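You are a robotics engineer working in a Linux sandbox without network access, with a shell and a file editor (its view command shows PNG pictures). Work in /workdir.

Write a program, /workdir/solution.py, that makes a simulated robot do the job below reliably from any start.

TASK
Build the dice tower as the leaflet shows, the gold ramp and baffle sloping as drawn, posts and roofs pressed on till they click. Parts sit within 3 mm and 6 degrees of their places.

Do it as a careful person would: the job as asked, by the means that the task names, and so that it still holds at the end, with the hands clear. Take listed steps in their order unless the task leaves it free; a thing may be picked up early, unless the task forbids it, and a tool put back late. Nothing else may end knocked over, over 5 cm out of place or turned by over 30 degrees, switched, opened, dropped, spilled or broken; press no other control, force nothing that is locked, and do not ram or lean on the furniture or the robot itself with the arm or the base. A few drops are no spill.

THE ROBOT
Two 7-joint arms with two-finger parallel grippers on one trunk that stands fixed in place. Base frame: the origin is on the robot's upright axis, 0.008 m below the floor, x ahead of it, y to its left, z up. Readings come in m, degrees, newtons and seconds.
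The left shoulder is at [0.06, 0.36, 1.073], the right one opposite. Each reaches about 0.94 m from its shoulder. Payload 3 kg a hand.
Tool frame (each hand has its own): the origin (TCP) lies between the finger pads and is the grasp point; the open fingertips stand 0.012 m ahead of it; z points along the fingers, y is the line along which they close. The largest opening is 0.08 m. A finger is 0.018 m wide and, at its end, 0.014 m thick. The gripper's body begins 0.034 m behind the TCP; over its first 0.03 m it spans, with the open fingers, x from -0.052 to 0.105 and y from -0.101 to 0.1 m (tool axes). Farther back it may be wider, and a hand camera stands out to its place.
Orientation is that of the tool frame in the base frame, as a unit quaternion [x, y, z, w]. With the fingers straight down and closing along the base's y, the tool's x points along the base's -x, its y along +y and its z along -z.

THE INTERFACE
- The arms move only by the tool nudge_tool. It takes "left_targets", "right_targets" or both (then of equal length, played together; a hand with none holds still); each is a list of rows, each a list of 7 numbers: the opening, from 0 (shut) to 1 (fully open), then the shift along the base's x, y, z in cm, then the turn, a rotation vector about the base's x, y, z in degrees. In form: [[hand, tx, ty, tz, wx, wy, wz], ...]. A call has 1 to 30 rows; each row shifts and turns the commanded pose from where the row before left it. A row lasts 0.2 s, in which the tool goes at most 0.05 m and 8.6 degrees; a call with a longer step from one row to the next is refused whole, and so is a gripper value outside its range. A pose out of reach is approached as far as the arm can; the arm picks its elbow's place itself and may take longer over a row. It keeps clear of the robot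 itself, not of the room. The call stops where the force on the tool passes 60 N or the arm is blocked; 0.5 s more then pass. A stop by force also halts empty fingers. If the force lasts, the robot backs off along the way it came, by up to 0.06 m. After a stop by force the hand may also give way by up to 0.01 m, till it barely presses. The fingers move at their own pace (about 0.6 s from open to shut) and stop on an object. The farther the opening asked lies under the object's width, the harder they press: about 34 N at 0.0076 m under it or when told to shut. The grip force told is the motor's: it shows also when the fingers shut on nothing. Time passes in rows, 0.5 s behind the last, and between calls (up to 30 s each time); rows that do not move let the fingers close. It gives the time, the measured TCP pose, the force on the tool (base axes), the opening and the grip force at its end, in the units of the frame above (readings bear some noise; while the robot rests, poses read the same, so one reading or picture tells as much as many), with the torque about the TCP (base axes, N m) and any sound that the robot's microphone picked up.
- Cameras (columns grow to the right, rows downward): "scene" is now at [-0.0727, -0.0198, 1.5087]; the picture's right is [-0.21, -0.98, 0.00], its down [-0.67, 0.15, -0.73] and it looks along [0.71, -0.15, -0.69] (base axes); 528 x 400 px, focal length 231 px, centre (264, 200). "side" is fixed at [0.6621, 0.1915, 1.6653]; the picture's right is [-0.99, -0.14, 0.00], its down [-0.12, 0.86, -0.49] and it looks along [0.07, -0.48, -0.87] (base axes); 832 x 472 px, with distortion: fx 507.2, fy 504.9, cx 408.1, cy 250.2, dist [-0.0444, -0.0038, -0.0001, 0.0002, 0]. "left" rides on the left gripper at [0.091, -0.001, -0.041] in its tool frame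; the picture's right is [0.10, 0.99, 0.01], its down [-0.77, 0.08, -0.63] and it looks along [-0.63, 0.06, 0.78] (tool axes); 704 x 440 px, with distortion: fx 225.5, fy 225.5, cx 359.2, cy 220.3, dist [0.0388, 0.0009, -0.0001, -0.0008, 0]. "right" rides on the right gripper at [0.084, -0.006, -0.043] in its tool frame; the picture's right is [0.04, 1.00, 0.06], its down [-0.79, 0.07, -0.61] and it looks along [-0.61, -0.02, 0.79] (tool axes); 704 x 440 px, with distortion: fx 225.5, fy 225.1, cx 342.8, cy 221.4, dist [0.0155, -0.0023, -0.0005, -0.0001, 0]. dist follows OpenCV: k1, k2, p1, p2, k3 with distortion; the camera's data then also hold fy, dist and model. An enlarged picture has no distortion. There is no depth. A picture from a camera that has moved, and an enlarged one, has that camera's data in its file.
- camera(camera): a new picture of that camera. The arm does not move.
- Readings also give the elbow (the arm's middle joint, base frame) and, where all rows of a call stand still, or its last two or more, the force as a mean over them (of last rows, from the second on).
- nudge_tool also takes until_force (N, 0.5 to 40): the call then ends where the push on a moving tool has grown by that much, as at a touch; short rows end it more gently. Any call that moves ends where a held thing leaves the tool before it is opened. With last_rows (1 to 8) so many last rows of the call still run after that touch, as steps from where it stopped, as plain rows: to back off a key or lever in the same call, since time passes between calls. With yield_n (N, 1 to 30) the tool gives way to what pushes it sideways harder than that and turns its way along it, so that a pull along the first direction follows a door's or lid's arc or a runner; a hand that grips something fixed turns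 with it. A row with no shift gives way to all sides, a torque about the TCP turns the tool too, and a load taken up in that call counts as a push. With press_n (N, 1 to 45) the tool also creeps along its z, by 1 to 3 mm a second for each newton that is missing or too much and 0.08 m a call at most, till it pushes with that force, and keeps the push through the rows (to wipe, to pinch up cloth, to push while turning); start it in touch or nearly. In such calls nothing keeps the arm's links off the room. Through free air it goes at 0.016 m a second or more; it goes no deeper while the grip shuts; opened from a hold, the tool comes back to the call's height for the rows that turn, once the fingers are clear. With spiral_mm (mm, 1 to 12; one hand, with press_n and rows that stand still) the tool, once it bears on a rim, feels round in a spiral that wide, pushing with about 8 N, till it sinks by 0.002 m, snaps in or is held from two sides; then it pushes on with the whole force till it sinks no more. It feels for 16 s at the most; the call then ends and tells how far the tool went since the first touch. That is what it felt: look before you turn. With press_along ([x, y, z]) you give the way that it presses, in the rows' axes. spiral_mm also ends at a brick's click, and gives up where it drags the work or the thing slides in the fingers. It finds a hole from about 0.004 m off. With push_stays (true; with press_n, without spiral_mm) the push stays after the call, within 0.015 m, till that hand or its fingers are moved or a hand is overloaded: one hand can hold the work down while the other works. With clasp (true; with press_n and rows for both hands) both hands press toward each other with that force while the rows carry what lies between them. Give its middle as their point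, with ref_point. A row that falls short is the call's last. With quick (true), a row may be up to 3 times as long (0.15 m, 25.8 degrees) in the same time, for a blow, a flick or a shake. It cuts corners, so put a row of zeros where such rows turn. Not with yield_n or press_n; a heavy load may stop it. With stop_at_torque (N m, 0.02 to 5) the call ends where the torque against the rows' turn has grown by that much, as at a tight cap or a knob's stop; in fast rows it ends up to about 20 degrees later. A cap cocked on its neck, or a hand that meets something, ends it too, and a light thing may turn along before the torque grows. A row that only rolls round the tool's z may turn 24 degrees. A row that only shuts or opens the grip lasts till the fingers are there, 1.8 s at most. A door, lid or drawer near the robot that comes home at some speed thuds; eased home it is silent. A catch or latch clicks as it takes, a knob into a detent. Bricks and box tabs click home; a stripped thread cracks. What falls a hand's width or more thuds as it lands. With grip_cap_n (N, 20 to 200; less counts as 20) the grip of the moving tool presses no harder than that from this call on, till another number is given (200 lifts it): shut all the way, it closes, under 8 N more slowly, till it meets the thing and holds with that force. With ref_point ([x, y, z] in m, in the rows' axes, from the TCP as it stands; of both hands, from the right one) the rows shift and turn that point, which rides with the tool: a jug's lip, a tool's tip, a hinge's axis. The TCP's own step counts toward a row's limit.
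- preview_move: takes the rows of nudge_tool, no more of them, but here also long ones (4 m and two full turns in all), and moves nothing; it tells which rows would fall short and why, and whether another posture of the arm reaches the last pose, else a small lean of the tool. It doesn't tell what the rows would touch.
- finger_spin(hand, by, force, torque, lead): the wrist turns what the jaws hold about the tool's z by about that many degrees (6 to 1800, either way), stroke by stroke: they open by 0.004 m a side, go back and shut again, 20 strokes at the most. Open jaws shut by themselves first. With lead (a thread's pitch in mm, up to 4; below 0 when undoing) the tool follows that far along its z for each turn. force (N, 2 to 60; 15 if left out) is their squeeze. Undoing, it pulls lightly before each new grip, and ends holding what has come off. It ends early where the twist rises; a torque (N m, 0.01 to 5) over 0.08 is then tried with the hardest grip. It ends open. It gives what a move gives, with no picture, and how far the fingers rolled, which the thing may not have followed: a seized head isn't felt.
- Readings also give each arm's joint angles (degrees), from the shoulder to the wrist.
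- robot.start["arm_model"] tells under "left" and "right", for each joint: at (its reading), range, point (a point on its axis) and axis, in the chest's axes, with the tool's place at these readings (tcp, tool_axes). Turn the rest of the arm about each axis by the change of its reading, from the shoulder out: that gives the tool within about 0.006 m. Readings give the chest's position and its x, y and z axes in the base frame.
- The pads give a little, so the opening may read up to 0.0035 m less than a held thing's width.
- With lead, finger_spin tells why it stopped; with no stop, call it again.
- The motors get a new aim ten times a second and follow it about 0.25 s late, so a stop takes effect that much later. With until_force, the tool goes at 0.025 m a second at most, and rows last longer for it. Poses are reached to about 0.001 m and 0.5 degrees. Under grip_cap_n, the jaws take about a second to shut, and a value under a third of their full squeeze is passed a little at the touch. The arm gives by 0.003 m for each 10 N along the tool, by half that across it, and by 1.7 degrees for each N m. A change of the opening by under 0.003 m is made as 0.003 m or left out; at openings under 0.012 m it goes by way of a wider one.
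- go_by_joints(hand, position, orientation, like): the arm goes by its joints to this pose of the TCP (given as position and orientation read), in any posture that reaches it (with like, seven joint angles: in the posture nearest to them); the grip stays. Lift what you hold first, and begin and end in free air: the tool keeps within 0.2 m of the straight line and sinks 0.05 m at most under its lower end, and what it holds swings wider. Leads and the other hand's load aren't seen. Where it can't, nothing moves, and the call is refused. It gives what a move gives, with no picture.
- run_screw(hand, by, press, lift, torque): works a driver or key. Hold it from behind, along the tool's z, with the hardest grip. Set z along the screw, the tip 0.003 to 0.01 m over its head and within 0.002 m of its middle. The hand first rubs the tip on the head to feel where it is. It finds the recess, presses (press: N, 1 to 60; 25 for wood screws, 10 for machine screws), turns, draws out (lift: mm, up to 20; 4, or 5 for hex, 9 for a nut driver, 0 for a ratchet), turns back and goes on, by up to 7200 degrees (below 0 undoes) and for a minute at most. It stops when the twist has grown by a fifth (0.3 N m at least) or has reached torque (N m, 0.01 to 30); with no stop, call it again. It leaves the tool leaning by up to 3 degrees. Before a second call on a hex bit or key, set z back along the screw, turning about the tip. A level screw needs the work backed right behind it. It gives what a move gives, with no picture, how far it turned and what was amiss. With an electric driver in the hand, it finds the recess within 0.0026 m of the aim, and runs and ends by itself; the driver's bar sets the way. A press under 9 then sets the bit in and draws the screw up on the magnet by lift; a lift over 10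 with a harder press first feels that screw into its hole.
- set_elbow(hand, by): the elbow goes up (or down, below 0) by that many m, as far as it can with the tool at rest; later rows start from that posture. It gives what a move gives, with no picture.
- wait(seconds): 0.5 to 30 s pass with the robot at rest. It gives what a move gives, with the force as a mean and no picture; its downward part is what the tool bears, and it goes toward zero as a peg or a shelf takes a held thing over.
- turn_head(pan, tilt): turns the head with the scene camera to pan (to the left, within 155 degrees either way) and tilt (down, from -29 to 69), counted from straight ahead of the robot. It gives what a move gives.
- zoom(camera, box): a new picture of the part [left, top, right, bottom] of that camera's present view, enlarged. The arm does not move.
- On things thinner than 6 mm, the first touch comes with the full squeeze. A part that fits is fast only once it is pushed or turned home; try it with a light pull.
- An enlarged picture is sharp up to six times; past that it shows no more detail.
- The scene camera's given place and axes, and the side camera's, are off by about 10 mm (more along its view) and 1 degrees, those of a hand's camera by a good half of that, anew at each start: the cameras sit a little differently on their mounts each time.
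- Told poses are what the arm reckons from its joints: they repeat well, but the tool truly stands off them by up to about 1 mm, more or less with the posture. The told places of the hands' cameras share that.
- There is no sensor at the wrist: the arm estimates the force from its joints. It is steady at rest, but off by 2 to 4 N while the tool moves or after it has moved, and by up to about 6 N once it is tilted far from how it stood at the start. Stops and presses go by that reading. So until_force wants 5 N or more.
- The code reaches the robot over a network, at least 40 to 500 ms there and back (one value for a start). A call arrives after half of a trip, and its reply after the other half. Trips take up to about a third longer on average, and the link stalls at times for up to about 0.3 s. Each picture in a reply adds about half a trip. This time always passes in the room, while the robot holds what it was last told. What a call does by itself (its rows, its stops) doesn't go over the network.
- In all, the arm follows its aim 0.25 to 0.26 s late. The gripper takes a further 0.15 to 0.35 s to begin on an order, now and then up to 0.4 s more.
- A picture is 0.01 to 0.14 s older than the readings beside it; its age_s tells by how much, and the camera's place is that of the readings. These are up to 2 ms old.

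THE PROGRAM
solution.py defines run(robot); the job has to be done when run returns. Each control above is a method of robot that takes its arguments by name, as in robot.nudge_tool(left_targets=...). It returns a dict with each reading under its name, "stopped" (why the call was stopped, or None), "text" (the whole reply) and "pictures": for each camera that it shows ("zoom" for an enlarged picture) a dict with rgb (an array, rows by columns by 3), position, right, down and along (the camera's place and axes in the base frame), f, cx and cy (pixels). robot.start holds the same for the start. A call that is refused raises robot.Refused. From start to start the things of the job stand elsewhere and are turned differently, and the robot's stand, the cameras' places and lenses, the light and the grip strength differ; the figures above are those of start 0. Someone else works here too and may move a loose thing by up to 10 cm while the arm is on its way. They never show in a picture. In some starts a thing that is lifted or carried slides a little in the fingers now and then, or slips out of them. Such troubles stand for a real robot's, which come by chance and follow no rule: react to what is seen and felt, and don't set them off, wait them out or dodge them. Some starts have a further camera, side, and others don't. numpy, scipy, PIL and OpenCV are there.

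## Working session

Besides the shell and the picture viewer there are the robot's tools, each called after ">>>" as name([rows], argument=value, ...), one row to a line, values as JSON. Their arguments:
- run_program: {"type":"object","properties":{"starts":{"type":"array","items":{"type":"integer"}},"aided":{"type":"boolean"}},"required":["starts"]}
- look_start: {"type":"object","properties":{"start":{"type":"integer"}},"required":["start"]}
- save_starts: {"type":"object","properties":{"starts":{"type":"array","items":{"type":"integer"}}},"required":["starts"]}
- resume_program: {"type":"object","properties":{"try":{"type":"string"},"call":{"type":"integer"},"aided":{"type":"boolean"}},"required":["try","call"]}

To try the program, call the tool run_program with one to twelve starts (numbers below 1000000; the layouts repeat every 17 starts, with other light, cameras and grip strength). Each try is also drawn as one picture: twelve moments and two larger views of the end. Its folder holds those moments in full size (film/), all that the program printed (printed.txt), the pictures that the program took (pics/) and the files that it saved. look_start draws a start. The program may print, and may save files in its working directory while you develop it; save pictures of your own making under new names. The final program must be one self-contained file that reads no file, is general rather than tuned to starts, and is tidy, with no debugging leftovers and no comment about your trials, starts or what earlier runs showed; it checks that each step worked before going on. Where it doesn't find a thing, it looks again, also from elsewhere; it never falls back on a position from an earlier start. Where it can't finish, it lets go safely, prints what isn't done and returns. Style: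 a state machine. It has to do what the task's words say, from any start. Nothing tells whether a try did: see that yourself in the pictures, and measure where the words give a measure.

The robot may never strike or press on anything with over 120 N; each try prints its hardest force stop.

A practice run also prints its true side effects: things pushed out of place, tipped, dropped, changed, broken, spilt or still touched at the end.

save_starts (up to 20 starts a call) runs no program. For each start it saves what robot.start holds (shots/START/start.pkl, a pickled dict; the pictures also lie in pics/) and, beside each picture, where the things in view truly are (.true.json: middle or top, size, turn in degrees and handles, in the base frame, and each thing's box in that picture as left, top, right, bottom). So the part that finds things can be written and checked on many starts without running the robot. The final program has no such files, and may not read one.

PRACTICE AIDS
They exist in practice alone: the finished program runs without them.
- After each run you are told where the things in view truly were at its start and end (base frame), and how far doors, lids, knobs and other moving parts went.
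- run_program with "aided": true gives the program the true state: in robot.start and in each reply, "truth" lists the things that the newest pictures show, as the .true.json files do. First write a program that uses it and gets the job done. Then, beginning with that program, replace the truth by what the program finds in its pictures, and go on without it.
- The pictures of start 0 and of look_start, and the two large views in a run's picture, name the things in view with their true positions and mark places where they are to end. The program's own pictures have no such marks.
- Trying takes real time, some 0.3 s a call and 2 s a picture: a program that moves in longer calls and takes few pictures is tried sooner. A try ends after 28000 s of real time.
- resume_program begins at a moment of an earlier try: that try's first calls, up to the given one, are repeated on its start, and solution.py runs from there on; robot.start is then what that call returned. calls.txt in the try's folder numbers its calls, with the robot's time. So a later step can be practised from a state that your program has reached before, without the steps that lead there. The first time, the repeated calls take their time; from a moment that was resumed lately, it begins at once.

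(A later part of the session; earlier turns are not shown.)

```bash
cd /workdir && cat src/30_vision.py src/90_job.py
```

```text
# ------------------------------------------------------------------ vision

SLANTS = 12
# For each colour: its hue, how far the hue may be off, and its least saturation.
COLOURS = {'red': (2, 16, 0.45), 'warm': (42, 28, 0.2), 'green': (135, 45, 0.2), 'blue': (222, 28, 0.25)}


class View:
    """An enlarged picture, with the camera's pose and the (shape, pose) pairs that ride before it."""

    def __init__(self, picture, pose, blockers=(), white=1.0):
        self.pose, self.blockers, self.white = pose, list(blockers), white
        self.focal = float(picture['f'])
        self.centre = np.array([picture['cx'], picture['cy']]) - 0.5
        self.image = cv2.GaussianBlur(np.asarray(picture['rgb'], np.float32), (0, 0), 0.9)
        self.size = np.array(self.image.shape[1::-1])
        dx = cv2.Sobel(self.image, cv2.CV_32F, 1, 0) / 8
        dy = cv2.Sobel(self.image, cv2.CV_32F, 0, 1) / 8
        steepness = np.sqrt((dx * dx + dy * dy).sum(2))
        unclipped = self.image.max(2) < 250
        self.faintest = max(1.5, 3.0 * float(np.median(steepness[unclipped]))) if unclipped.any() else 1.5
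        self.gaps = self._gaps_to_edges(dx, dy)

    def _gaps_to_edges(self, dx, dy):
        """For each slant, the distance in quarter pixels to the nearest edge of about that slant."""
        edges = cv2.Canny((dx * 64).astype(np.int16), (dy * 64).astype(np.int16),
                          50 * self.faintest, 100 * self.faintest, L2gradient=True) > 0
        across = 0.5 * np.arctan2(2 * (dx * dy).sum(2), (dx * dx - dy * dy).sum(2)) * SLANTS / np.pi
        gaps = []
        for slant in range(SLANTS):
            alike = edges & (abs(wrap(across - slant, SLANTS)) < 1)
            gap = cv2.distanceTransform((~alike).astype(np.uint8), cv2.DIST_L2, 3)
            gaps.append((np.minimum(gap, 63) * 4).astype(np.uint8))
        return np.array(gaps)

    @property
    def eye(self):
        return place_of(self.pose)

    def flatten(self, points):
        """Pixels of points that are given in the camera's frame."""
        return self.centre + self.focal * points[..., :2] / np.maximum(points[..., 2:], 1.0)

    def project(self, points):
        return self.flatten(carry(inverse(self.pose), points))

    def shows(self, pixels, margin=3):
        return ((pixels >= margin) & (pixels <= self.size - 1 - margin)).all(-1)

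    def on_level(self, pixels, z):
        """Where the rays through these pixels meet the level z."""
        flat = (np.asarray(pixels, float) - self.centre) / self.focal
        rays = np.concatenate([flat, np.ones_like(flat[..., :1])], -1) @ self.pose[:3, :3].T
        return self.eye + rays * (z - self.eye[2]) / np.minimum(rays[..., 2:], -1e-3)

    def sample(self, pixels, image=None):
        grid = np.asarray(pixels, np.float32).reshape(len(pixels), -1, 2)
        image = self.image if image is None else image
        values = cv2.remap(image, grid, None, cv2.INTER_LINEAR, borderMode=cv2.BORDER_REPLICATE)
        return values.reshape(np.shape(pixels)[:-1] + image.shape[2:])

    def coloured(self, colour):
        middle, width, least = COLOURS[colour]
        hue, saturation, value = cv2.split(cv2.cvtColor(self.image / np.float32(self.white), cv2.COLOR_RGB2HSV))
        mask = (abs(wrap(hue - middle)) < width) & (saturation > least) & (value > 20)
        return cv2.morphologyEx(mask.astype(np.uint8), cv2.MORPH_OPEN, np.ones((3, 3))) > 0

    def stencil(self, colour):
        """This view with nothing but the outlines of a colour in it."""
        cx, cy = self.centre + 0.5
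        picture = {'f': self.focal, 'cx': cx, 'cy': cy, 'rgb': 100 * np.dstack([self.coloured(colour)] * 3)}
        return View(picture, self.pose, self.blockers)

    def covered(self, pairs, grow=0):
        """The pixels that these (shape, pose) pairs cover, widened by so many."""
        mask = np.zeros(self.image.shape[:2], np.uint8)
        for shape, pose in pairs:
            for solid in shape.solids:
                seen = carry(inverse(self.pose) @ pose, solid)
                if seen[:, 2].min() > 10:
                    cv2.fillConvexPoly(mask, cv2.convexHull(self.flatten(seen).round().astype(np.int32)), 1)
        return cv2.dilate(mask, np.ones((2 * int(grow) + 1,) * 2)) > 0

    def per_mm(self, point):
        return self.focal / max(carry(inverse(self.pose), point)[2], 20.0)

    def closeness(self, to_camera, points, tangents, tolerance):
        """For a stack of poses, how well the edge points fall on edges, from 0 to 1."""
        pixels, normals = pixels_and_normals(self, to_camera, points, tangents)
        slant = np.round(np.arctan2(normals[..., 1], normals[..., 0]) * SLANTS / np.pi).astype(int) % SLANTS
        cell = np.clip(pixels.round().astype(int), 0, self.size - 1)
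        gap = self.gaps[slant, cell[..., 1], cell[..., 0]] / 4
        return (np.maximum(1 - gap / tolerance, 0) * self.shows(pixels)).mean(-1)

    def without(self, pairs):
        """This view with no edges where these (shape, pose) pairs account for them."""
        known = np.zeros(self.image.shape[:2], np.uint8)
        points, tangents = edges_of(pairs, self, most=50000)
        strokes = self.project(points[:, None] + tangents[:, None] * [[-0.8], [0.8]])
        cv2.polylines(known, strokes.round().astype(np.int32), False, 255, 3)
        twin = copy.copy(self)
        twin.gaps = np.maximum(self.gaps, known)
        return twin

    def nearness(self):
        """For each pixel, how well it falls on an edge of whatever slant."""
        return np.maximum(1 - self.gaps.min(0) / 8, 0)

    def lookup(self, layer, points):
        """What a layer of pixels holds where these points appear; zero outside the picture."""
        pixels = self.project(points)
        cell = np.clip(pixels.round().astype(int), 0, self.size - 1)
        return layer[cell[:, 1], cell[:, 0]] * self.shows(pixels)

    def edges_near(self, pixels, normals, reach):
        """The offset along each normal to the likeliest edge, and whether there is one."""
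        steps = np.arange(-np.ceil(reach) - 2, np.ceil(reach) + 2.5)
        line = pixels[:, None] + steps[:, None] * normals[:, None]
        aside = normals[:, None, ::-1] * [-1.5, 1.5]
        profile = (self.sample(line - aside) + self.sample(line) + self.sample(line + aside)) / 3
        slope = length(profile[:, 2:] - profile[:, :-2]) / 2
        before, peak, after = slope[:, :-2], slope[:, 1:-1], slope[:, 2:]
        offsets = steps[2:-2] + 0.5 * (before - after) / np.minimum(before - 2 * peak + after, -1e-6)
        likely = (peak >= before) & (peak > after) & (peak > self.faintest) & (abs(offsets) <= reach)
        merit = np.where(likely, peak / (peak + 4 * self.faintest) * np.exp(-(offsets / reach) ** 2), 0)
        rows, best = np.arange(len(pixels)), merit.argmax(1)
        found = merit[rows, best] > 0
        return np.where(found, offsets[rows, best], 0), found


def visible_edges(shape, pose, view, others=()):
    """The indices of the edge points that the view shows, with other (shape, pose) pairs about."""
    eye = carry(inverse(pose), view.eye)
    sight = unit(eye - shape.points)
    a, b = (sight * shape.face_a).sum(1), (sight * shape.face_b).sum(1)
    facing = np.where(shape.smooth, a * b < 0, np.maximum(a, b) > 0.05) | shape.drawn
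    chosen = np.flatnonzero(facing & view.shows(view.project(carry(pose, shape.points))))
    chosen = chosen[~shape.hides(shape.points[chosen], eye, -0.1)]
    for other, other_pose in [*others, *view.blockers]:
        back = inverse(other_pose)
        chosen = chosen[~other.hides(carry(back @ pose, shape.points[chosen]), carry(back, view.eye), 0.4)]
    return chosen


def edges_of(pairs, view, others=(), most=700):
    """Points and tangents of the visible edges of several (shape, pose) pairs, in the base frame."""
    points, tangents = [], []
    for k, (shape, pose) in enumerate(pairs):
        chosen = visible_edges(shape, pose, view, [*pairs[:k], *pairs[k + 1:], *others])
        points.append(carry(pose, shape.points[chosen]))
        tangents.append(shape.tangents[chosen] @ pose[:3, :3].T)
    points, tangents = np.vstack(points), np.vstack(tangents)
    some = np.linspace(0, len(points) - 1, min(len(points), most)).astype(int)
    return points[some], tangents[some]


def pixels_and_normals(view, to_camera, points, tangents):
    """Where edge points appear, and the edges' normals there; to_camera may be a stack of poses."""
    pixels = view.flatten(carry(to_camera, points))
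    along = unit(view.flatten(carry(to_camera, points + 0.2 * tangents)) - pixels)
    return pixels, along[..., ::-1] * [-1, 1]


def adjust(sightings, spread, reaches):
    """Least squares on edges. A sighting is (view, points, tangents, to_camera(values)).

    The values start at zero and are held to it by their spread. Returns them,
    and for each sighting which of its points lie on an edge in the end.
    """
    spread = np.asarray(spread, float)
    free = np.flatnonzero(spread > 0)
    values = np.zeros(len(spread))
    for reach in reaches:
        slopes, errors, weights, matched = [], [], [], []
        for view, points, tangents, to_camera in sightings:
            now = to_camera(values)
            pixels, normals = pixels_and_normals(view, now, points, tangents)
            per_mm = view.focal / max(carry(now, points)[:, 2].mean(), 20.0)
            span = max(2.0, reach * per_mm)
            offsets, found = view.edges_near(pixels, normals, span)
            moved = [view.flatten(carry(to_camera(values + 0.01 * np.eye(len(values))[k]), points)) for k in free]
            slopes.append(np.array([((m - pixels) * normals).sum(1) * 100 for m in moved]).T / span)
            errors.append(offsets / span)
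            weights.append(found)
            matched.append(found & (abs(offsets) < max(1.2, 0.3 * per_mm)))
        slopes, errors, found = np.vstack(slopes), np.concatenate(errors), np.concatenate(weights)
        step = np.zeros(len(free))
        for width in (0.8, 0.5, 0.35, 0.3):
            weight = 4.0 * found / (1 + ((errors - slopes @ step) / width) ** 2) ** 2
            step = np.linalg.solve((slopes.T * weight) @ slopes + np.diag(spread[free] ** -2.0),
                                   (slopes.T * weight) @ errors - values[free] / spread[free] ** 2)
        values[free] += step
    return values, matched


def all_moved(change, pairs):
    return [(shape, change @ pose) for shape, pose in pairs]


def refit(pairs, views, others, frame, spread, reaches=(2.0, 1.4, 1.0, 0.6, 0.4)):
    """Fits a rigid group by small shifts and turns in a frame.

    Returns the change of its poses and the share of its edges that was found.
    """
    def change(values):
        return frame @ moved(values) @ inverse(frame)

    sightings = [(view, *edges_of(pairs, view, others), lambda values, view=view: inverse(view.pose) @ change(values))
                 for view in views]
    sightings = [sighting for sighting in sightings if len(sighting[1]) >= 12]
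    if not sightings:
        return np.eye(4), 0.0
    values, matched = adjust(sightings, spread, reaches)
    return change(values), float(np.concatenate(matched).mean())


def presence(pair, views, others):
    """The share of a thing's visible edges that the views show, give or take a little play."""
    return refit([pair], views, others, pair[1], (0.4, 0.4, 0.4, 0.6, 0.6, 0.3), (1.5, 1.0, 0.7))[1]


def least_presence(pairs, views, others):
    return min(presence(pair, views, [*pairs[:k], *pairs[k + 1:], *others]) for k, pair in enumerate(pairs))


def sweep(pairs, views, others, pivot, twists, shifts, tolerance, keep):
    """Tries a group at each twist about the pivot with each shift; returns the best distinct changes."""
    found, drawn_at = [], None
    for twist in twists:
        turned = about(pivot, twist)
        if drawn_at is None or length(turn_between(drawn_at, turned)) > 17:
            drawn_at = turned
            seen = [(view, *edges_of(all_moved(turned, pairs), view, others, 120)) for view in views]
        stack = np.repeat([turned], len(shifts), 0)
        stack[:, :3, 3] += shifts
        scores = np.zeros(len(shifts))
        for view, points, tangents in seen:
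            if len(points) >= 12:
                scores += view.closeness(inverse(view.pose) @ stack @ inverse(drawn_at), points, tangents,
                                         max(2.0, tolerance * view.per_mm(pivot)))
        found += [(scores[k], stack[k]) for k in np.argsort(-scores)[:12]]
    return distinct(found, pivot, 2 * tolerance, keep)


def distinct(scored, pivot, apart, keep):
    """The best of some (score, pose) pairs that carry the points round a pivot to places so far apart."""
    best = []
    probe = pivot + 25 * np.vstack([np.eye(3), -np.eye(3)])
    for _, pose in sorted(scored, key=lambda entry: -entry[0]):
        if all(length(carry(pose, probe) - carry(other, probe)).max() > apart for other in best):
            best.append(pose)
        if len(best) == keep:
            break
    return best


def fits(pairs, views, others, frame, spread, guesses, reaches=(3.0, 2.0, 1.4, 1.0, 0.6, 0.4)):
    """Refits a group from each guessed change; returns the changes with their shares of edges, the best first."""
    results = []
    for guess in guesses:
        change, share = refit(all_moved(guess, pairs), views, others, guess @ frame, spread, reaches)
        results.append((change @ guess, share))
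    return sorted(results, key=lambda result: -result[1])


# ------------------------------------------------------- the state machine

MOST_TROUBLES, MOST_MOVES = 14, 60


class Job:
    """Each state is a method that does its work and returns the next state."""

    def __init__(self, robot):
        self.crew = Crew(robot)
        self.failures = Trouble, robot.Refused
        self.path, self.in_the_way, self.hemmed_in, self.troubles = [], [], [], []
        self.handling, self.moves = None, 0

    @property
    def table(self):
        return self.crew.table

    @property
    def planner(self):
        return Planner(self.crew.arms, self.table)

    def run(self):
        state = self.survey
        while state:
            state = self.advance(state)

    def advance(self, state):
        try:
            return state()
        except self.failures as trouble:
            self.troubles.append((state, str(trouble)))
            lately = [failed for failed, _ in self.troubles[-3:]]
            stuck = state in (self.survey, self.plan, self.recover) and lately == [state] * 3
            if stuck or len(self.troubles) > MOST_TROUBLES:
                return self.give_up
            return self.survey if state == self.survey else self.recover

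    def survey(self):
        self.crew.survey()
        return self.choose_site

    def choose_site(self):
        """Plans to slide the courtyard to where the arms can bring every part, or out of their way to a lost one."""
        sites = Sites(self.planner)
        self.path = sites.path_aside(self.hemmed_in) if self.hemmed_in else sites.best_path()
        self.in_the_way = sites.in_the_way(self.path)
        return self.plan

    def plan(self):
        self.handling = None
        if not self.table.open_seats():
            return self.finish
        due = self.table.open_seats()[0].kind
        if self.in_the_way:
            lane = [(point, 80) for pose in self.path for point in carry(pose, grid([-90, -45, 0], [0], [0]))]
            proposals = [self.planner.route(self.in_the_way.pop(), keep_free=lane)]
        elif len(self.path) > 1:
            return self.slide
        else:
            proposals = self.planner.proposals()
        move = next((move for move in proposals if move.arm), None)
        self.moves += 1
        if move is None and not self.hemmed_in:
            self.hemmed_in = self.table.loose(due)
            return self.choose_site
        if move is None or self.moves > MOST_MOVES:
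            raise Trouble(f'the hands find no way to fit the {due.name}')
        self.handling = Handling(self.crew, move)
        return self.drag if move.path else self.take

    def slide(self):
        move = self.planner.tow(self.path)
        if move.arm:
            self.handling = Handling(self.crew, move)
            self.handling.slide()
        self.path = self.path[len(move.path) - 1:] if move.arm else []
        return self.plan

    def drag(self):
        self.handling.drag()
        return self.review

    def take(self):
        self.handling.take()
        return self.fit if self.handling.move.seat else self.set_down

    def set_down(self):
        self.handling.set_down()
        return self.review

    def review(self):
        """Looks at a part that was left on the table. One that wasn't upright may have rolled, so it is sought."""
        thing = self.handling.thing
        if self.handling.grip.rough or not thing.stands:
            return self.recover
        self.handling.sight(thing)
        return self.plan

    def fit(self):
        self.handling.insert()
        self.handling.let_go()
        return self.check

    def check(self):
        """A click tells that a part is home; the others are looked at."""
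        move = self.handling.move
        self.table.put_in(move.thing, move.seat)
        if not (move.seat.clicks or self.crew.sees_seated(move.arm, move.thing)):
            move.thing.seat = None
            raise Trouble(f'the {move.thing.kind.name} does not show in its seat')
        was_aside, self.hemmed_in = self.hemmed_in, []
        return self.choose_site if was_aside or move.thing.stray else self.plan

    def recover(self):
        """Frees the hand, and finds out anew where everything is."""
        handling = self.handling
        if handling:
            handling.withdraw()
        self.crew.roll_call(handling and handling.thing)
        seat = handling and self.table.seat_under(handling.thing)
        if seat and (handling.arm.clicked or not seat.clicks):
            self.table.put_in(handling.thing, seat)
        return self.choose_site

    def give_up(self):
        if self.handling:
            with contextlib.suppress(*self.failures):
                self.handling.withdraw()
        state, reason = self.troubles[-1]
        left = ['every part'] if state == self.survey else [
            thing.kind.name for kind in self.table.kit.parts for thing in self.table.loose(kind)]
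        print(f'The tower is not finished: {reason}. Not fitted: {", ".join(left)}.')
        return self.finish

    def finish(self):
        for arm in self.crew.arms:
            with contextlib.suppress(*self.failures):
                self.crew.park(arm)
        return None


def run(robot):
    Job(robot).run()
```

```bash
cd /workdir && cat src/10_geometry.py src/20_kit.py
```

```text
import contextlib
import copy
import functools
import itertools
from dataclasses import dataclass, replace

import cv2
import numpy as np
from scipy import ndimage
from scipy.spatial import ConvexHull
from scipy.spatial.transform import Rotation

# Lengths are in millimetres and angles in degrees. A pose is a 4 x 4 matrix.


# ---------------------------------------------------------------- geometry

UP = np.array([0.0, 0.0, 1.0])


def shift(x=0.0, y=0.0, z=0.0):
    pose = np.eye(4)
    pose[:3, 3] = x, y, z
    return pose


def turn(x=0.0, y=0.0, z=0.0):
    """The pose that turns by this rotation vector."""
    pose = np.eye(4)
    pose[:3, :3] = cv2.Rodrigues(np.radians([float(x), float(y), float(z)]))[0]
    return pose


def moved(values):
    """The pose of three shifts and a rotation vector."""
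    return shift(*values[:3]) @ turn(*values[3:6])


def about(point, change):
    """The change made about this point rather than the origin."""
    return shift(*point) @ change @ shift(*-point)


def swell(factor):
    return np.diag([factor, factor, factor, 1.0])


def inverse(pose):
    return np.linalg.inv(pose)


def frame_of(origin, x, y):
    pose = np.zeros(np.shape(origin)[:-1] + (4, 4))
    pose[..., :3, :] = np.stack([x, y, np.cross(x, y), origin], -1)
    pose[..., 3, 3] = 1
    return pose


def carry(pose, points):
    """The points as a pose carries them, or as each of a stack of poses does."""
    offset = pose[:3, 3] if pose.ndim == 2 else pose[..., None, :3, 3]
    return np.asarray(points, float) @ np.swapaxes(pose[..., :3, :3], -1, -2) + offset


def place_of(pose):
    return pose[:3, 3].copy()


def yaw_of(pose):
    return float(np.degrees(np.arctan2(pose[1, 0], pose[0, 0])))


def tilt_of(pose):
    return float(np.degrees(np.arccos(np.clip(pose[2, 2], -1, 1))))


def turn_between(a, b):
    """The rotation vector, in base axes, that takes pose a to pose b."""
    return Rotation.from_matrix(b[:3, :3] @ a[:3, :3].T).as_rotvec(degrees=True)


def length(vectors):
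    return np.linalg.norm(vectors, axis=-1)


def dot(a, b):
    return (a * b).sum(-1)


def unit(vectors):
    return vectors / np.maximum(length(vectors), 1e-12)[..., None]


def wrap(angle, period=360.0):
    return (angle + period / 2) % period - period / 2


def box(x0, x1, y0, y1, z0, z1):
    return np.array(list(itertools.product((x0, x1), (y0, y1), (z0, z1))), float)


def ring(radius, z, x=0.0, y=0.0, sides=24):
    angles = np.arange(sides) * 2 * np.pi / sides
    return np.c_[x + radius * np.cos(angles), y + radius * np.sin(angles), np.full(sides, z)]


def prism(profile, y0, y1):
    return np.array([(x, y, z) for x, z in profile for y in (y0, y1)], float)


def hull(*corners):
    return np.vstack(corners)


def four_ways(solids):
    return [carry(turn(z=90 * k), solid) for k in range(4) for solid in solids]


def outline(corners, closed=True):
    corners = np.asarray(corners, float)
    return list(zip(corners, np.roll(corners, -1, axis=0)))[:None if closed else -1]


def rectangle(x0, x1, y0, y1):
    return np.array([(x0, y0, 0), (x1, y0, 0), (x1, y1, 0), (x0, y1, 0)], float)


def span(reach, step):
    return np.arange(-(reach // step), reach // step + 1) * float(step)


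def grid(*axes):
    return np.stack(np.meshgrid(*axes, indexing='ij'), -1).reshape(-1, len(axes)).astype(float)


def surface(solids, spacing):
    """Points all over the faces of convex solids."""
    points = []
    for solid in solids:
        for a, b, c in solid[ConvexHull(solid).simplices]:
            steps = np.linspace(0, 1, 2 + int(2 * max(length(b - a), length(c - a)) / spacing))
            shares = grid(steps, steps)
            points.append(a + shares[shares.sum(1) < 1.001] @ [b - a, c - a])
    points = np.vstack(points)
    return np.vstack([points[np.unique(np.round(points / spacing), axis=0, return_index=True)[1]], *solids])


def chord(planes, starts, ways, grow=0.0):
    """How far from their starts lines enter a convex solid, grown by so much, and leave it."""
    rate = ways @ planes[:, :3].T
    rate[abs(rate) < 1e-9] = 1e-9
    meet = (grow - planes[:, 3] - starts @ planes[:, :3].T) / rate
    return np.where(rate < 0, meet, -np.inf).max(-1), np.where(rate > 0, meet, np.inf).min(-1)


class Shape:
    """A union of convex solids, with points along the edges that a camera can see."""

    def __init__(self, solids, marks=(), scale=1.0, spacing=1.5):
        self.solids = [np.asarray(solid, float) * scale for solid in solids]
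        self.corners = np.vstack(self.solids)
        self.middle = (self.corners.min(0) + self.corners.max(0)) / 2
        self.radius = length(self.corners - self.middle).max()
        meshes = [ConvexHull(solid) for solid in self.solids]
        self.planes = [np.unique(mesh.equations.round(6), axis=0) for mesh in meshes]
        rows = []
        for mesh in meshes:
            for face, neighbours in enumerate(mesh.neighbors):
                for corner, other in enumerate(neighbours):
                    one, two = mesh.equations[face, :3], mesh.equations[other, :3]
                    if other > face and one @ two < 0.9999:
                        a, b = mesh.points[np.delete(mesh.simplices[face], corner)]
                        rows += self._along(a, b, one, two, spacing)
        rows = np.array(rows)
        filled = self._filled_around(rows[:, 0], rows[:, 1], rows[:, 2])
        smooth = (rows[:, 2] * rows[:, 3]).sum(1) > 0.94
        real = np.where(smooth, filled < 0.56, (abs(filled - 0.5) > 0.04) & (filled < 0.9))
        rows, smooth, filled = rows[real], smooth[real], filled[real]
        drawn = [row for a, b in marks
                 for row in self._along(a * scale, b * scale, np.zeros(3), np.zeros(3), spacing)]
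        rows = np.concatenate([rows, np.reshape(drawn, (-1, 4, 3))])
        self.points, self.tangents, self.face_a, self.face_b = rows.transpose(1, 0, 2)
        self.smooth = np.r_[smooth, np.zeros(len(drawn), bool)]
        self.hollow = np.r_[filled > 0.56, np.zeros(len(drawn), bool)]
        self.drawn = np.arange(len(rows)) >= len(smooth)

    @staticmethod
    def _along(a, b, face_a, face_b, spacing):
        count = max(1, int(round(length(b - a) / spacing)))
        return [(a + (b - a) * (k + 0.5) / count, unit(b - a), face_a, face_b) for k in range(count)]

    def _filled_around(self, points, tangents, normals):
        """The share of a small circle round each edge point that lies in the shape."""
        angles = (np.arange(36) + 0.5)[:, None, None] * np.pi / 18
        circle = points + 0.1 * (np.cos(angles) * normals + np.sin(angles) * np.cross(tangents, normals))
        return (self.distance(circle.reshape(-1, 3)) < 0).reshape(36, -1).mean(0)

    def distance(self, points):
        """How far each point is outside the shape at least; below zero inside."""
        return np.min([(points @ planes[:, :3].T + planes[:, 3]).max(1) for planes in self.planes], axis=0)

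    def hides(self, points, eye, grow):
        """Which points the shape, grown by so much, hides from the eye."""
        hidden = np.zeros(len(points), bool)
        rays = unit(points - eye)
        reach = length(points - eye)
        near = np.flatnonzero(length(np.cross(rays, self.middle - eye)) < self.radius + 2 * abs(grow))
        for planes in self.planes if len(near) else ():
            enter, leave = chord(planes, eye, rays[near], grow)
            hidden[near] |= enter.clip(0) < np.minimum(leave, reach[near] - 0.2)
        return hidden


# ----------------------------------------------------------------- the kit

DOWN = turn(y=180)
PAD_MIDDLE = 3.0
PLINTH = 16.0
CORNER = 38.0
SLOTS = (-66.0, -22.0, 22.0, 66.0)
SLOT_FLOOR = 4.0
NECK_WIDTH = 10.0
SIDELONG = [lean for lean in span(145, 5) if abs(lean) > 30]


@dataclass(eq=False)
class Grip:
    """The tool's pose in a part's frame, the width there, and how much less this grip is liked.

    In a shallow grip the fingertips stand on what the part lies on. In a rough
    one the part may shift as the fingers close, so it is only carried off.
    """
    pose: np.ndarray
    width: float
    cost: float
    shallow: bool = False
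    rough: bool = False

    @property
    def opening(self):
        return max(self.width + 9, 15.0)


class Kind:
    """A sort of part.

    Its turns leave it looking the same. It is gripped by its holds, and when
    it has fallen by its rescues too. Its rests are how it can be let go on the
    table, upright first, and relay is what such a stop costs. By its tops a
    fingertip can draw it along while it stands.
    """

    def __init__(self, name, colour, scale, solids, marks=(), turns=1, holds=(), rescues=(), tips=((0, 0),), pale=(),
                 tops=(), relay=12.0):
        self.name, self.colour, self.scale, self.relay = name, colour, scale, relay
        self.tops = [(np.multiply(point, scale), cost) for point, cost in tops]
        self.shape = Shape([*solids, *pale], marks, scale)
        self.pale = [Shape([solid], (), scale) for solid in pale]
        self.turns = [turn(z=360 * k / turns) for k in range(turns)]
        self.grips = [grip for hold in holds for grip in self._grips(*hold)]
        self.usual = len(self.grips)
        self.grips += [grip for hold in rescues for grip in self._grips(*hold)
                       if BODY.distance(carry(inverse(grip.pose), self.shape.points[::5])).min() > 4]
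        self.costs = np.array([grip.cost for grip in self.grips])
        self.tools = np.array([[twist @ grip.pose for twist in self.turns] for grip in self.grips])
        self.rests = [self.lying(turn(*tip)) for tip in tips]

    def _grips(self, point, headings, leans, width, cost, shallow=False):
        for heading, lean in itertools.product(headings, leans):
            pose = shift(*np.multiply(point, self.scale)) @ turn(z=heading) @ turn(y=-lean) @ DOWN @ shift(z=-PAD_MIDDLE)
            if shallow:
                side = np.sign(lean)
                beyond = (side * carry(pose, TIP)[:, 0]).max() - (side * self.shape.corners[:, 0]).max()
                pose = shift(-side * (beyond + 0.5)) @ pose
            yield Grip(pose, width * self.scale, cost, shallow)

    def lying(self, attitude):
        """The pose in this attitude with the middle over the origin and the lowest corner at its height."""
        x, y, _ = carry(attitude, self.shape.middle)
        return shift(-x, -y, -carry(attitude, self.shape.corners)[:, 2].min()) @ attitude


@dataclass(eq=False)
class Seat:
    """A part's place in the courtyard's frame.

    Ledges are the heights over that place at which a badly aimed part lands.
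    From as high as slide the part is guided, and gets home by itself. A part
    that has to click has a neck, the height from which it is narrow.
    """
    kind: Kind
    pose: np.ndarray
    ledges: tuple
    slide: float
    neck: float

    @property
    def clicks(self):
        return self.neck > 0


class Kit:
    """The parts at the size that this kit has, and the leaflet's steps."""

    def __init__(self, scale):
        self.scale = scale
        self.courtyard = self._courtyard()
        self.ramp, self.baffle = self._ramp(), self._baffle()
        self.post, self.crown, self.roof = self._post(), self._crown(), self._roof()
        self.gate, self.plain, self.window = map(self._wall, ('gate wall', 'plain wall', 'window wall'))
        self.post_rack = Kind('post rack', 'warm', scale, [box(-93, 93, -18, 18, 0, 15)], turns=2)
        self.wall_rack = Kind('wall rack', 'warm', scale, [box(-88, 88, -42, 42, 0, 15)], turns=2)
        self.leaflet = self._leaflet()
        sides = range(4)
        self.steps = [
            self._seats(self.ramp, (0, 0, -3), [0], [3]),
            self._seats(self.post, (CORNER, CORNER, -10), sides, [10], neck=115),
            self._seats(self.gate, (-CORNER, 0, 0), [0], [119, 105], slide=90),
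            self._seats(self.plain, (-CORNER, 0, 0), [1, 2, 3], [119, 105], slide=90),
            self._seats(self.baffle, (0, 0, 50), [0], [69, 55], slide=8),
            self._seats(self.window, (-CORNER, 0, 54), sides, [65, 51], slide=36),
            self._seats(self.crown, (0, 0, 105), [0], [14]),
            self._seats(self.roof, (CORNER, CORNER, 110), sides, [9], neck=27)]
        self.parts = [step[0].kind for step in self.steps]

    def _seats(self, kind, place, sides, ledges, slide=0, neck=0):
        return [Seat(kind, turn(z=90 * side) @ shift(*np.multiply(place, self.scale)),
                     tuple(np.multiply(ledges, self.scale)), slide * self.scale, neck * self.scale) for side in sides]

    def _courtyard(self):
        """Its origin is the tower's middle on the plinth, with the lawn toward -x."""
        solids = [box(-56, 56, -56, 56, -14, 0), box(-146, -56, -56, 56, -14, -10), box(-146, -140, -56, 56, -14, 10)]
        solids += [box(-146, -140, y, y + 12, 10, 14) for y in range(-56, 45, 20)]
        for y in (-56, 50):
            solids.append(box(-146, -58, y, y + 6, -14, 10))
            solids += [box(x, x + 12, y, y + 6, 10, 14) for x in range(-130, -69, 20)]
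        hollows = [rectangle(-27.5, 27.5, -25.5, 25.5)] + four_ways([rectangle(28.7, 47.3, 28.7, 47.3)])
        holds = [((x, y, 2.5), (0, 180), (-15, 0, 15), 6, cost) for x, cost in ((-72, 0), (-114, 2)) for y in (-53, 53)]
        holds.append(((-143, 0, 2.5), (90, 270), (-15, 0, 15), 6, 4))
        return Kind('courtyard', 'green', self.scale, solids, sum(map(outline, hollows), []), holds=holds)

    @staticmethod
    def _leaflet():
        """A tent card with its foot at the origin, cut in slices so that a height map follows its slope."""
        slope = carry(turn(y=30), [0, 0, 1])[::2]
        steps = np.linspace(0, 296, 21)
        solids = [prism([low * slope, high * slope, (high * slope[0], 0), (low * slope[0], 0)], -205, 205)
                  for low, high in zip(steps, steps[1:])]
        lines = [((0, -196, z), (0, 196, z)) for z in (9.5, 94, 180, 265)]
        lines += [((0, y, 94), (0, y, 265)) for y in span(196, 98)]
        return Kind('leaflet', 'blue', 1.0, solids, carry(turn(y=30), lines))

    def _ramp(self):
        wedge = prism([(-27, 0), (-27, 4.5), (17, 32), (27, 32), (27, 0)], -25, 25)
        holds = [((x, 0, z), (0, 180), span(48, 8), 50, cost)
                 for x, z, cost in ((12, 18, 0), (17, 28, 1.5), (0, 17, 2), (-10, 15, 6))]
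        tops = [((22, 0, 32), 0), ((20, -17, 32), 5), ((20, 17, 32), 5)]
        rescues = [((x, y, z), (heading, heading + 180), span(175, 7), width, cost) for x, y, z, heading, width, cost in (
            (12, 0, 16, 0, 50, 1), (0, 0, 10, 0, 50, 2), (0, -12, 4, 90, 54, 5), (0, 12, 4, 90, 54, 5))]
        return Kind('ramp', 'warm', self.scale, [wedge], holds=holds, rescues=rescues, tops=tops,
                    tips=((0, 0), (0, 25), (0, -25), (25, 0), (-25, 0), (0, 90)))

    def _baffle(self):
        solids = [box(-43, -24, -28.2, 28.2, 0, 4), box(24, 43, -28.2, 28.2, 0, 4),
                  box(-24, 24, 24, 43, 0, 4), box(-24, 24, -43, -24, 0, 4),
                  prism([(-27, 0), (-27, 30), (-20, 30), (-1, 5), (-1, 0)], -24, 24)]
        holds = [((-13, 0, z), (0, 180), span(40, 5), 48, cost) for z, cost in ((17, 0), (23, 1))]
        return Kind('baffle', 'warm', self.scale, solids, holds=holds, tops=[((34, 0, 4), 0), ((-23.5, 0, 30), 2)])

    def _post(self):
        solids = four_ways([hull(box(2.45, 9, 2.45, 9, 10, 111), box(4.3, 9, 4.3, 9, 115, 115))])
        solids += [box(-9, 9, -9, 9, 0.7, 10), box(-4.7, 4.7, -4.7, 4.7, 0, 115),
                   hull(ring(4, 115), ring(4, 126), ring(2.6, 129))]
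        rescues = [((0, 0, z), (0,), SIDELONG, 18, 1, True) for z in (102, 80, 55, 20)]
        return Kind('post', 'blue', self.scale, solids, turns=4, holds=[((0, 0, 102), (0,), span(50, 5), 18, 0)],
                    rescues=rescues, tips=((0, 0), (0, 90)))

    def _wall(self, name):
        gate = name == 'gate wall'
        jamb = hull(box(-2.1, 2.1, 20, 30.6, 0, 50), box(-1.7, 1.7, 33, 33, 2, 48))
        solids = [box(-2.1, 2.1, -20, 20, 40 if gate else 0, 50), jamb, jamb * [1, -1, 1]]
        lines = [((20 if gate else 11, z), (30.2, z)) for z in grid([10, 20, 30, 40], [-0.3, 0.3]).sum(1)]
        lines += [((30.2, 0), (30.2, 50)), ((20, 10), (20, 20)), ((20, 30), (20, 40)), ((10, 40), (10, 50))]
        if name == 'window wall':
            lines += outline([(0, 11.5), (8, 11.5), (8, 29), (5, 35), (0, 39)], closed=False)
            lines += outline([(10.7, 10), (10.7, 33), (6.5, 39), (0, 43)], closed=False)
        joints = [np.c_[[x, x], line] * [1, side, 1] for line in lines for x in (-2.1, 2.1) for side in (-1, 1)]
        holds = [((0, 0, 43), (90,), span(20, 10), 4, 0), ((0, 0, 44), (0,), span(50, 5), 66, 1)]
        rescues = [((0, 0, z), (0,), leans, 66, cost, shallow) for z in (44, 32, 20, 8)
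                   for leans, cost, shallow in ((span(170, 10), 2, False), (SIDELONG, 4, True))]
        return Kind(name, None, self.scale, solids, joints, turns=2, holds=holds, rescues=rescues,
                    tips=((0, 0), (0, 90)), relay=40.0)

    def _crown(self):
        side = [box(27, 52, -52, 52, 0, 5), box(46, 52, -22, 22, 5, 14)]
        side += [box(46, 52, y, y + 10, 14, 19) for y in (-22, -5, 12)]
        holes = sum(map(outline, four_ways([ring(4.7, 5, CORNER, CORNER)])), [])
        return Kind('crown', 'blue', self.scale, four_ways(side), holes, turns=4,
                    holds=[((49, 0, 17), (90, 270), span(20, 10), 6, 0)],
                    tops=[(point, 0) for point in four_ways([(33, 0, 5)])])

    def _roof(self):
        solids = [hull(ring(12.55, 16), ring(6, 26.6)), hull(ring(6, 26.6), ring(0.8, 40))]
        rescues = [((-3 * np.sin(np.radians(lean)), 0, 13), (0,), (lean,), 24.5, 2) for lean in span(175, 7)]
        return Kind('roof', 'red', self.scale, solids, turns=24, holds=[((0, 0, 15), (0,), span(36, 12), 24.5, 0)],
                    rescues=rescues, tips=((0, 0), (0, 15), (0, 30), (0, 88), (0, 116)),
                    pale=[hull(ring(12.1, 0), ring(12.1, 16))])
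```

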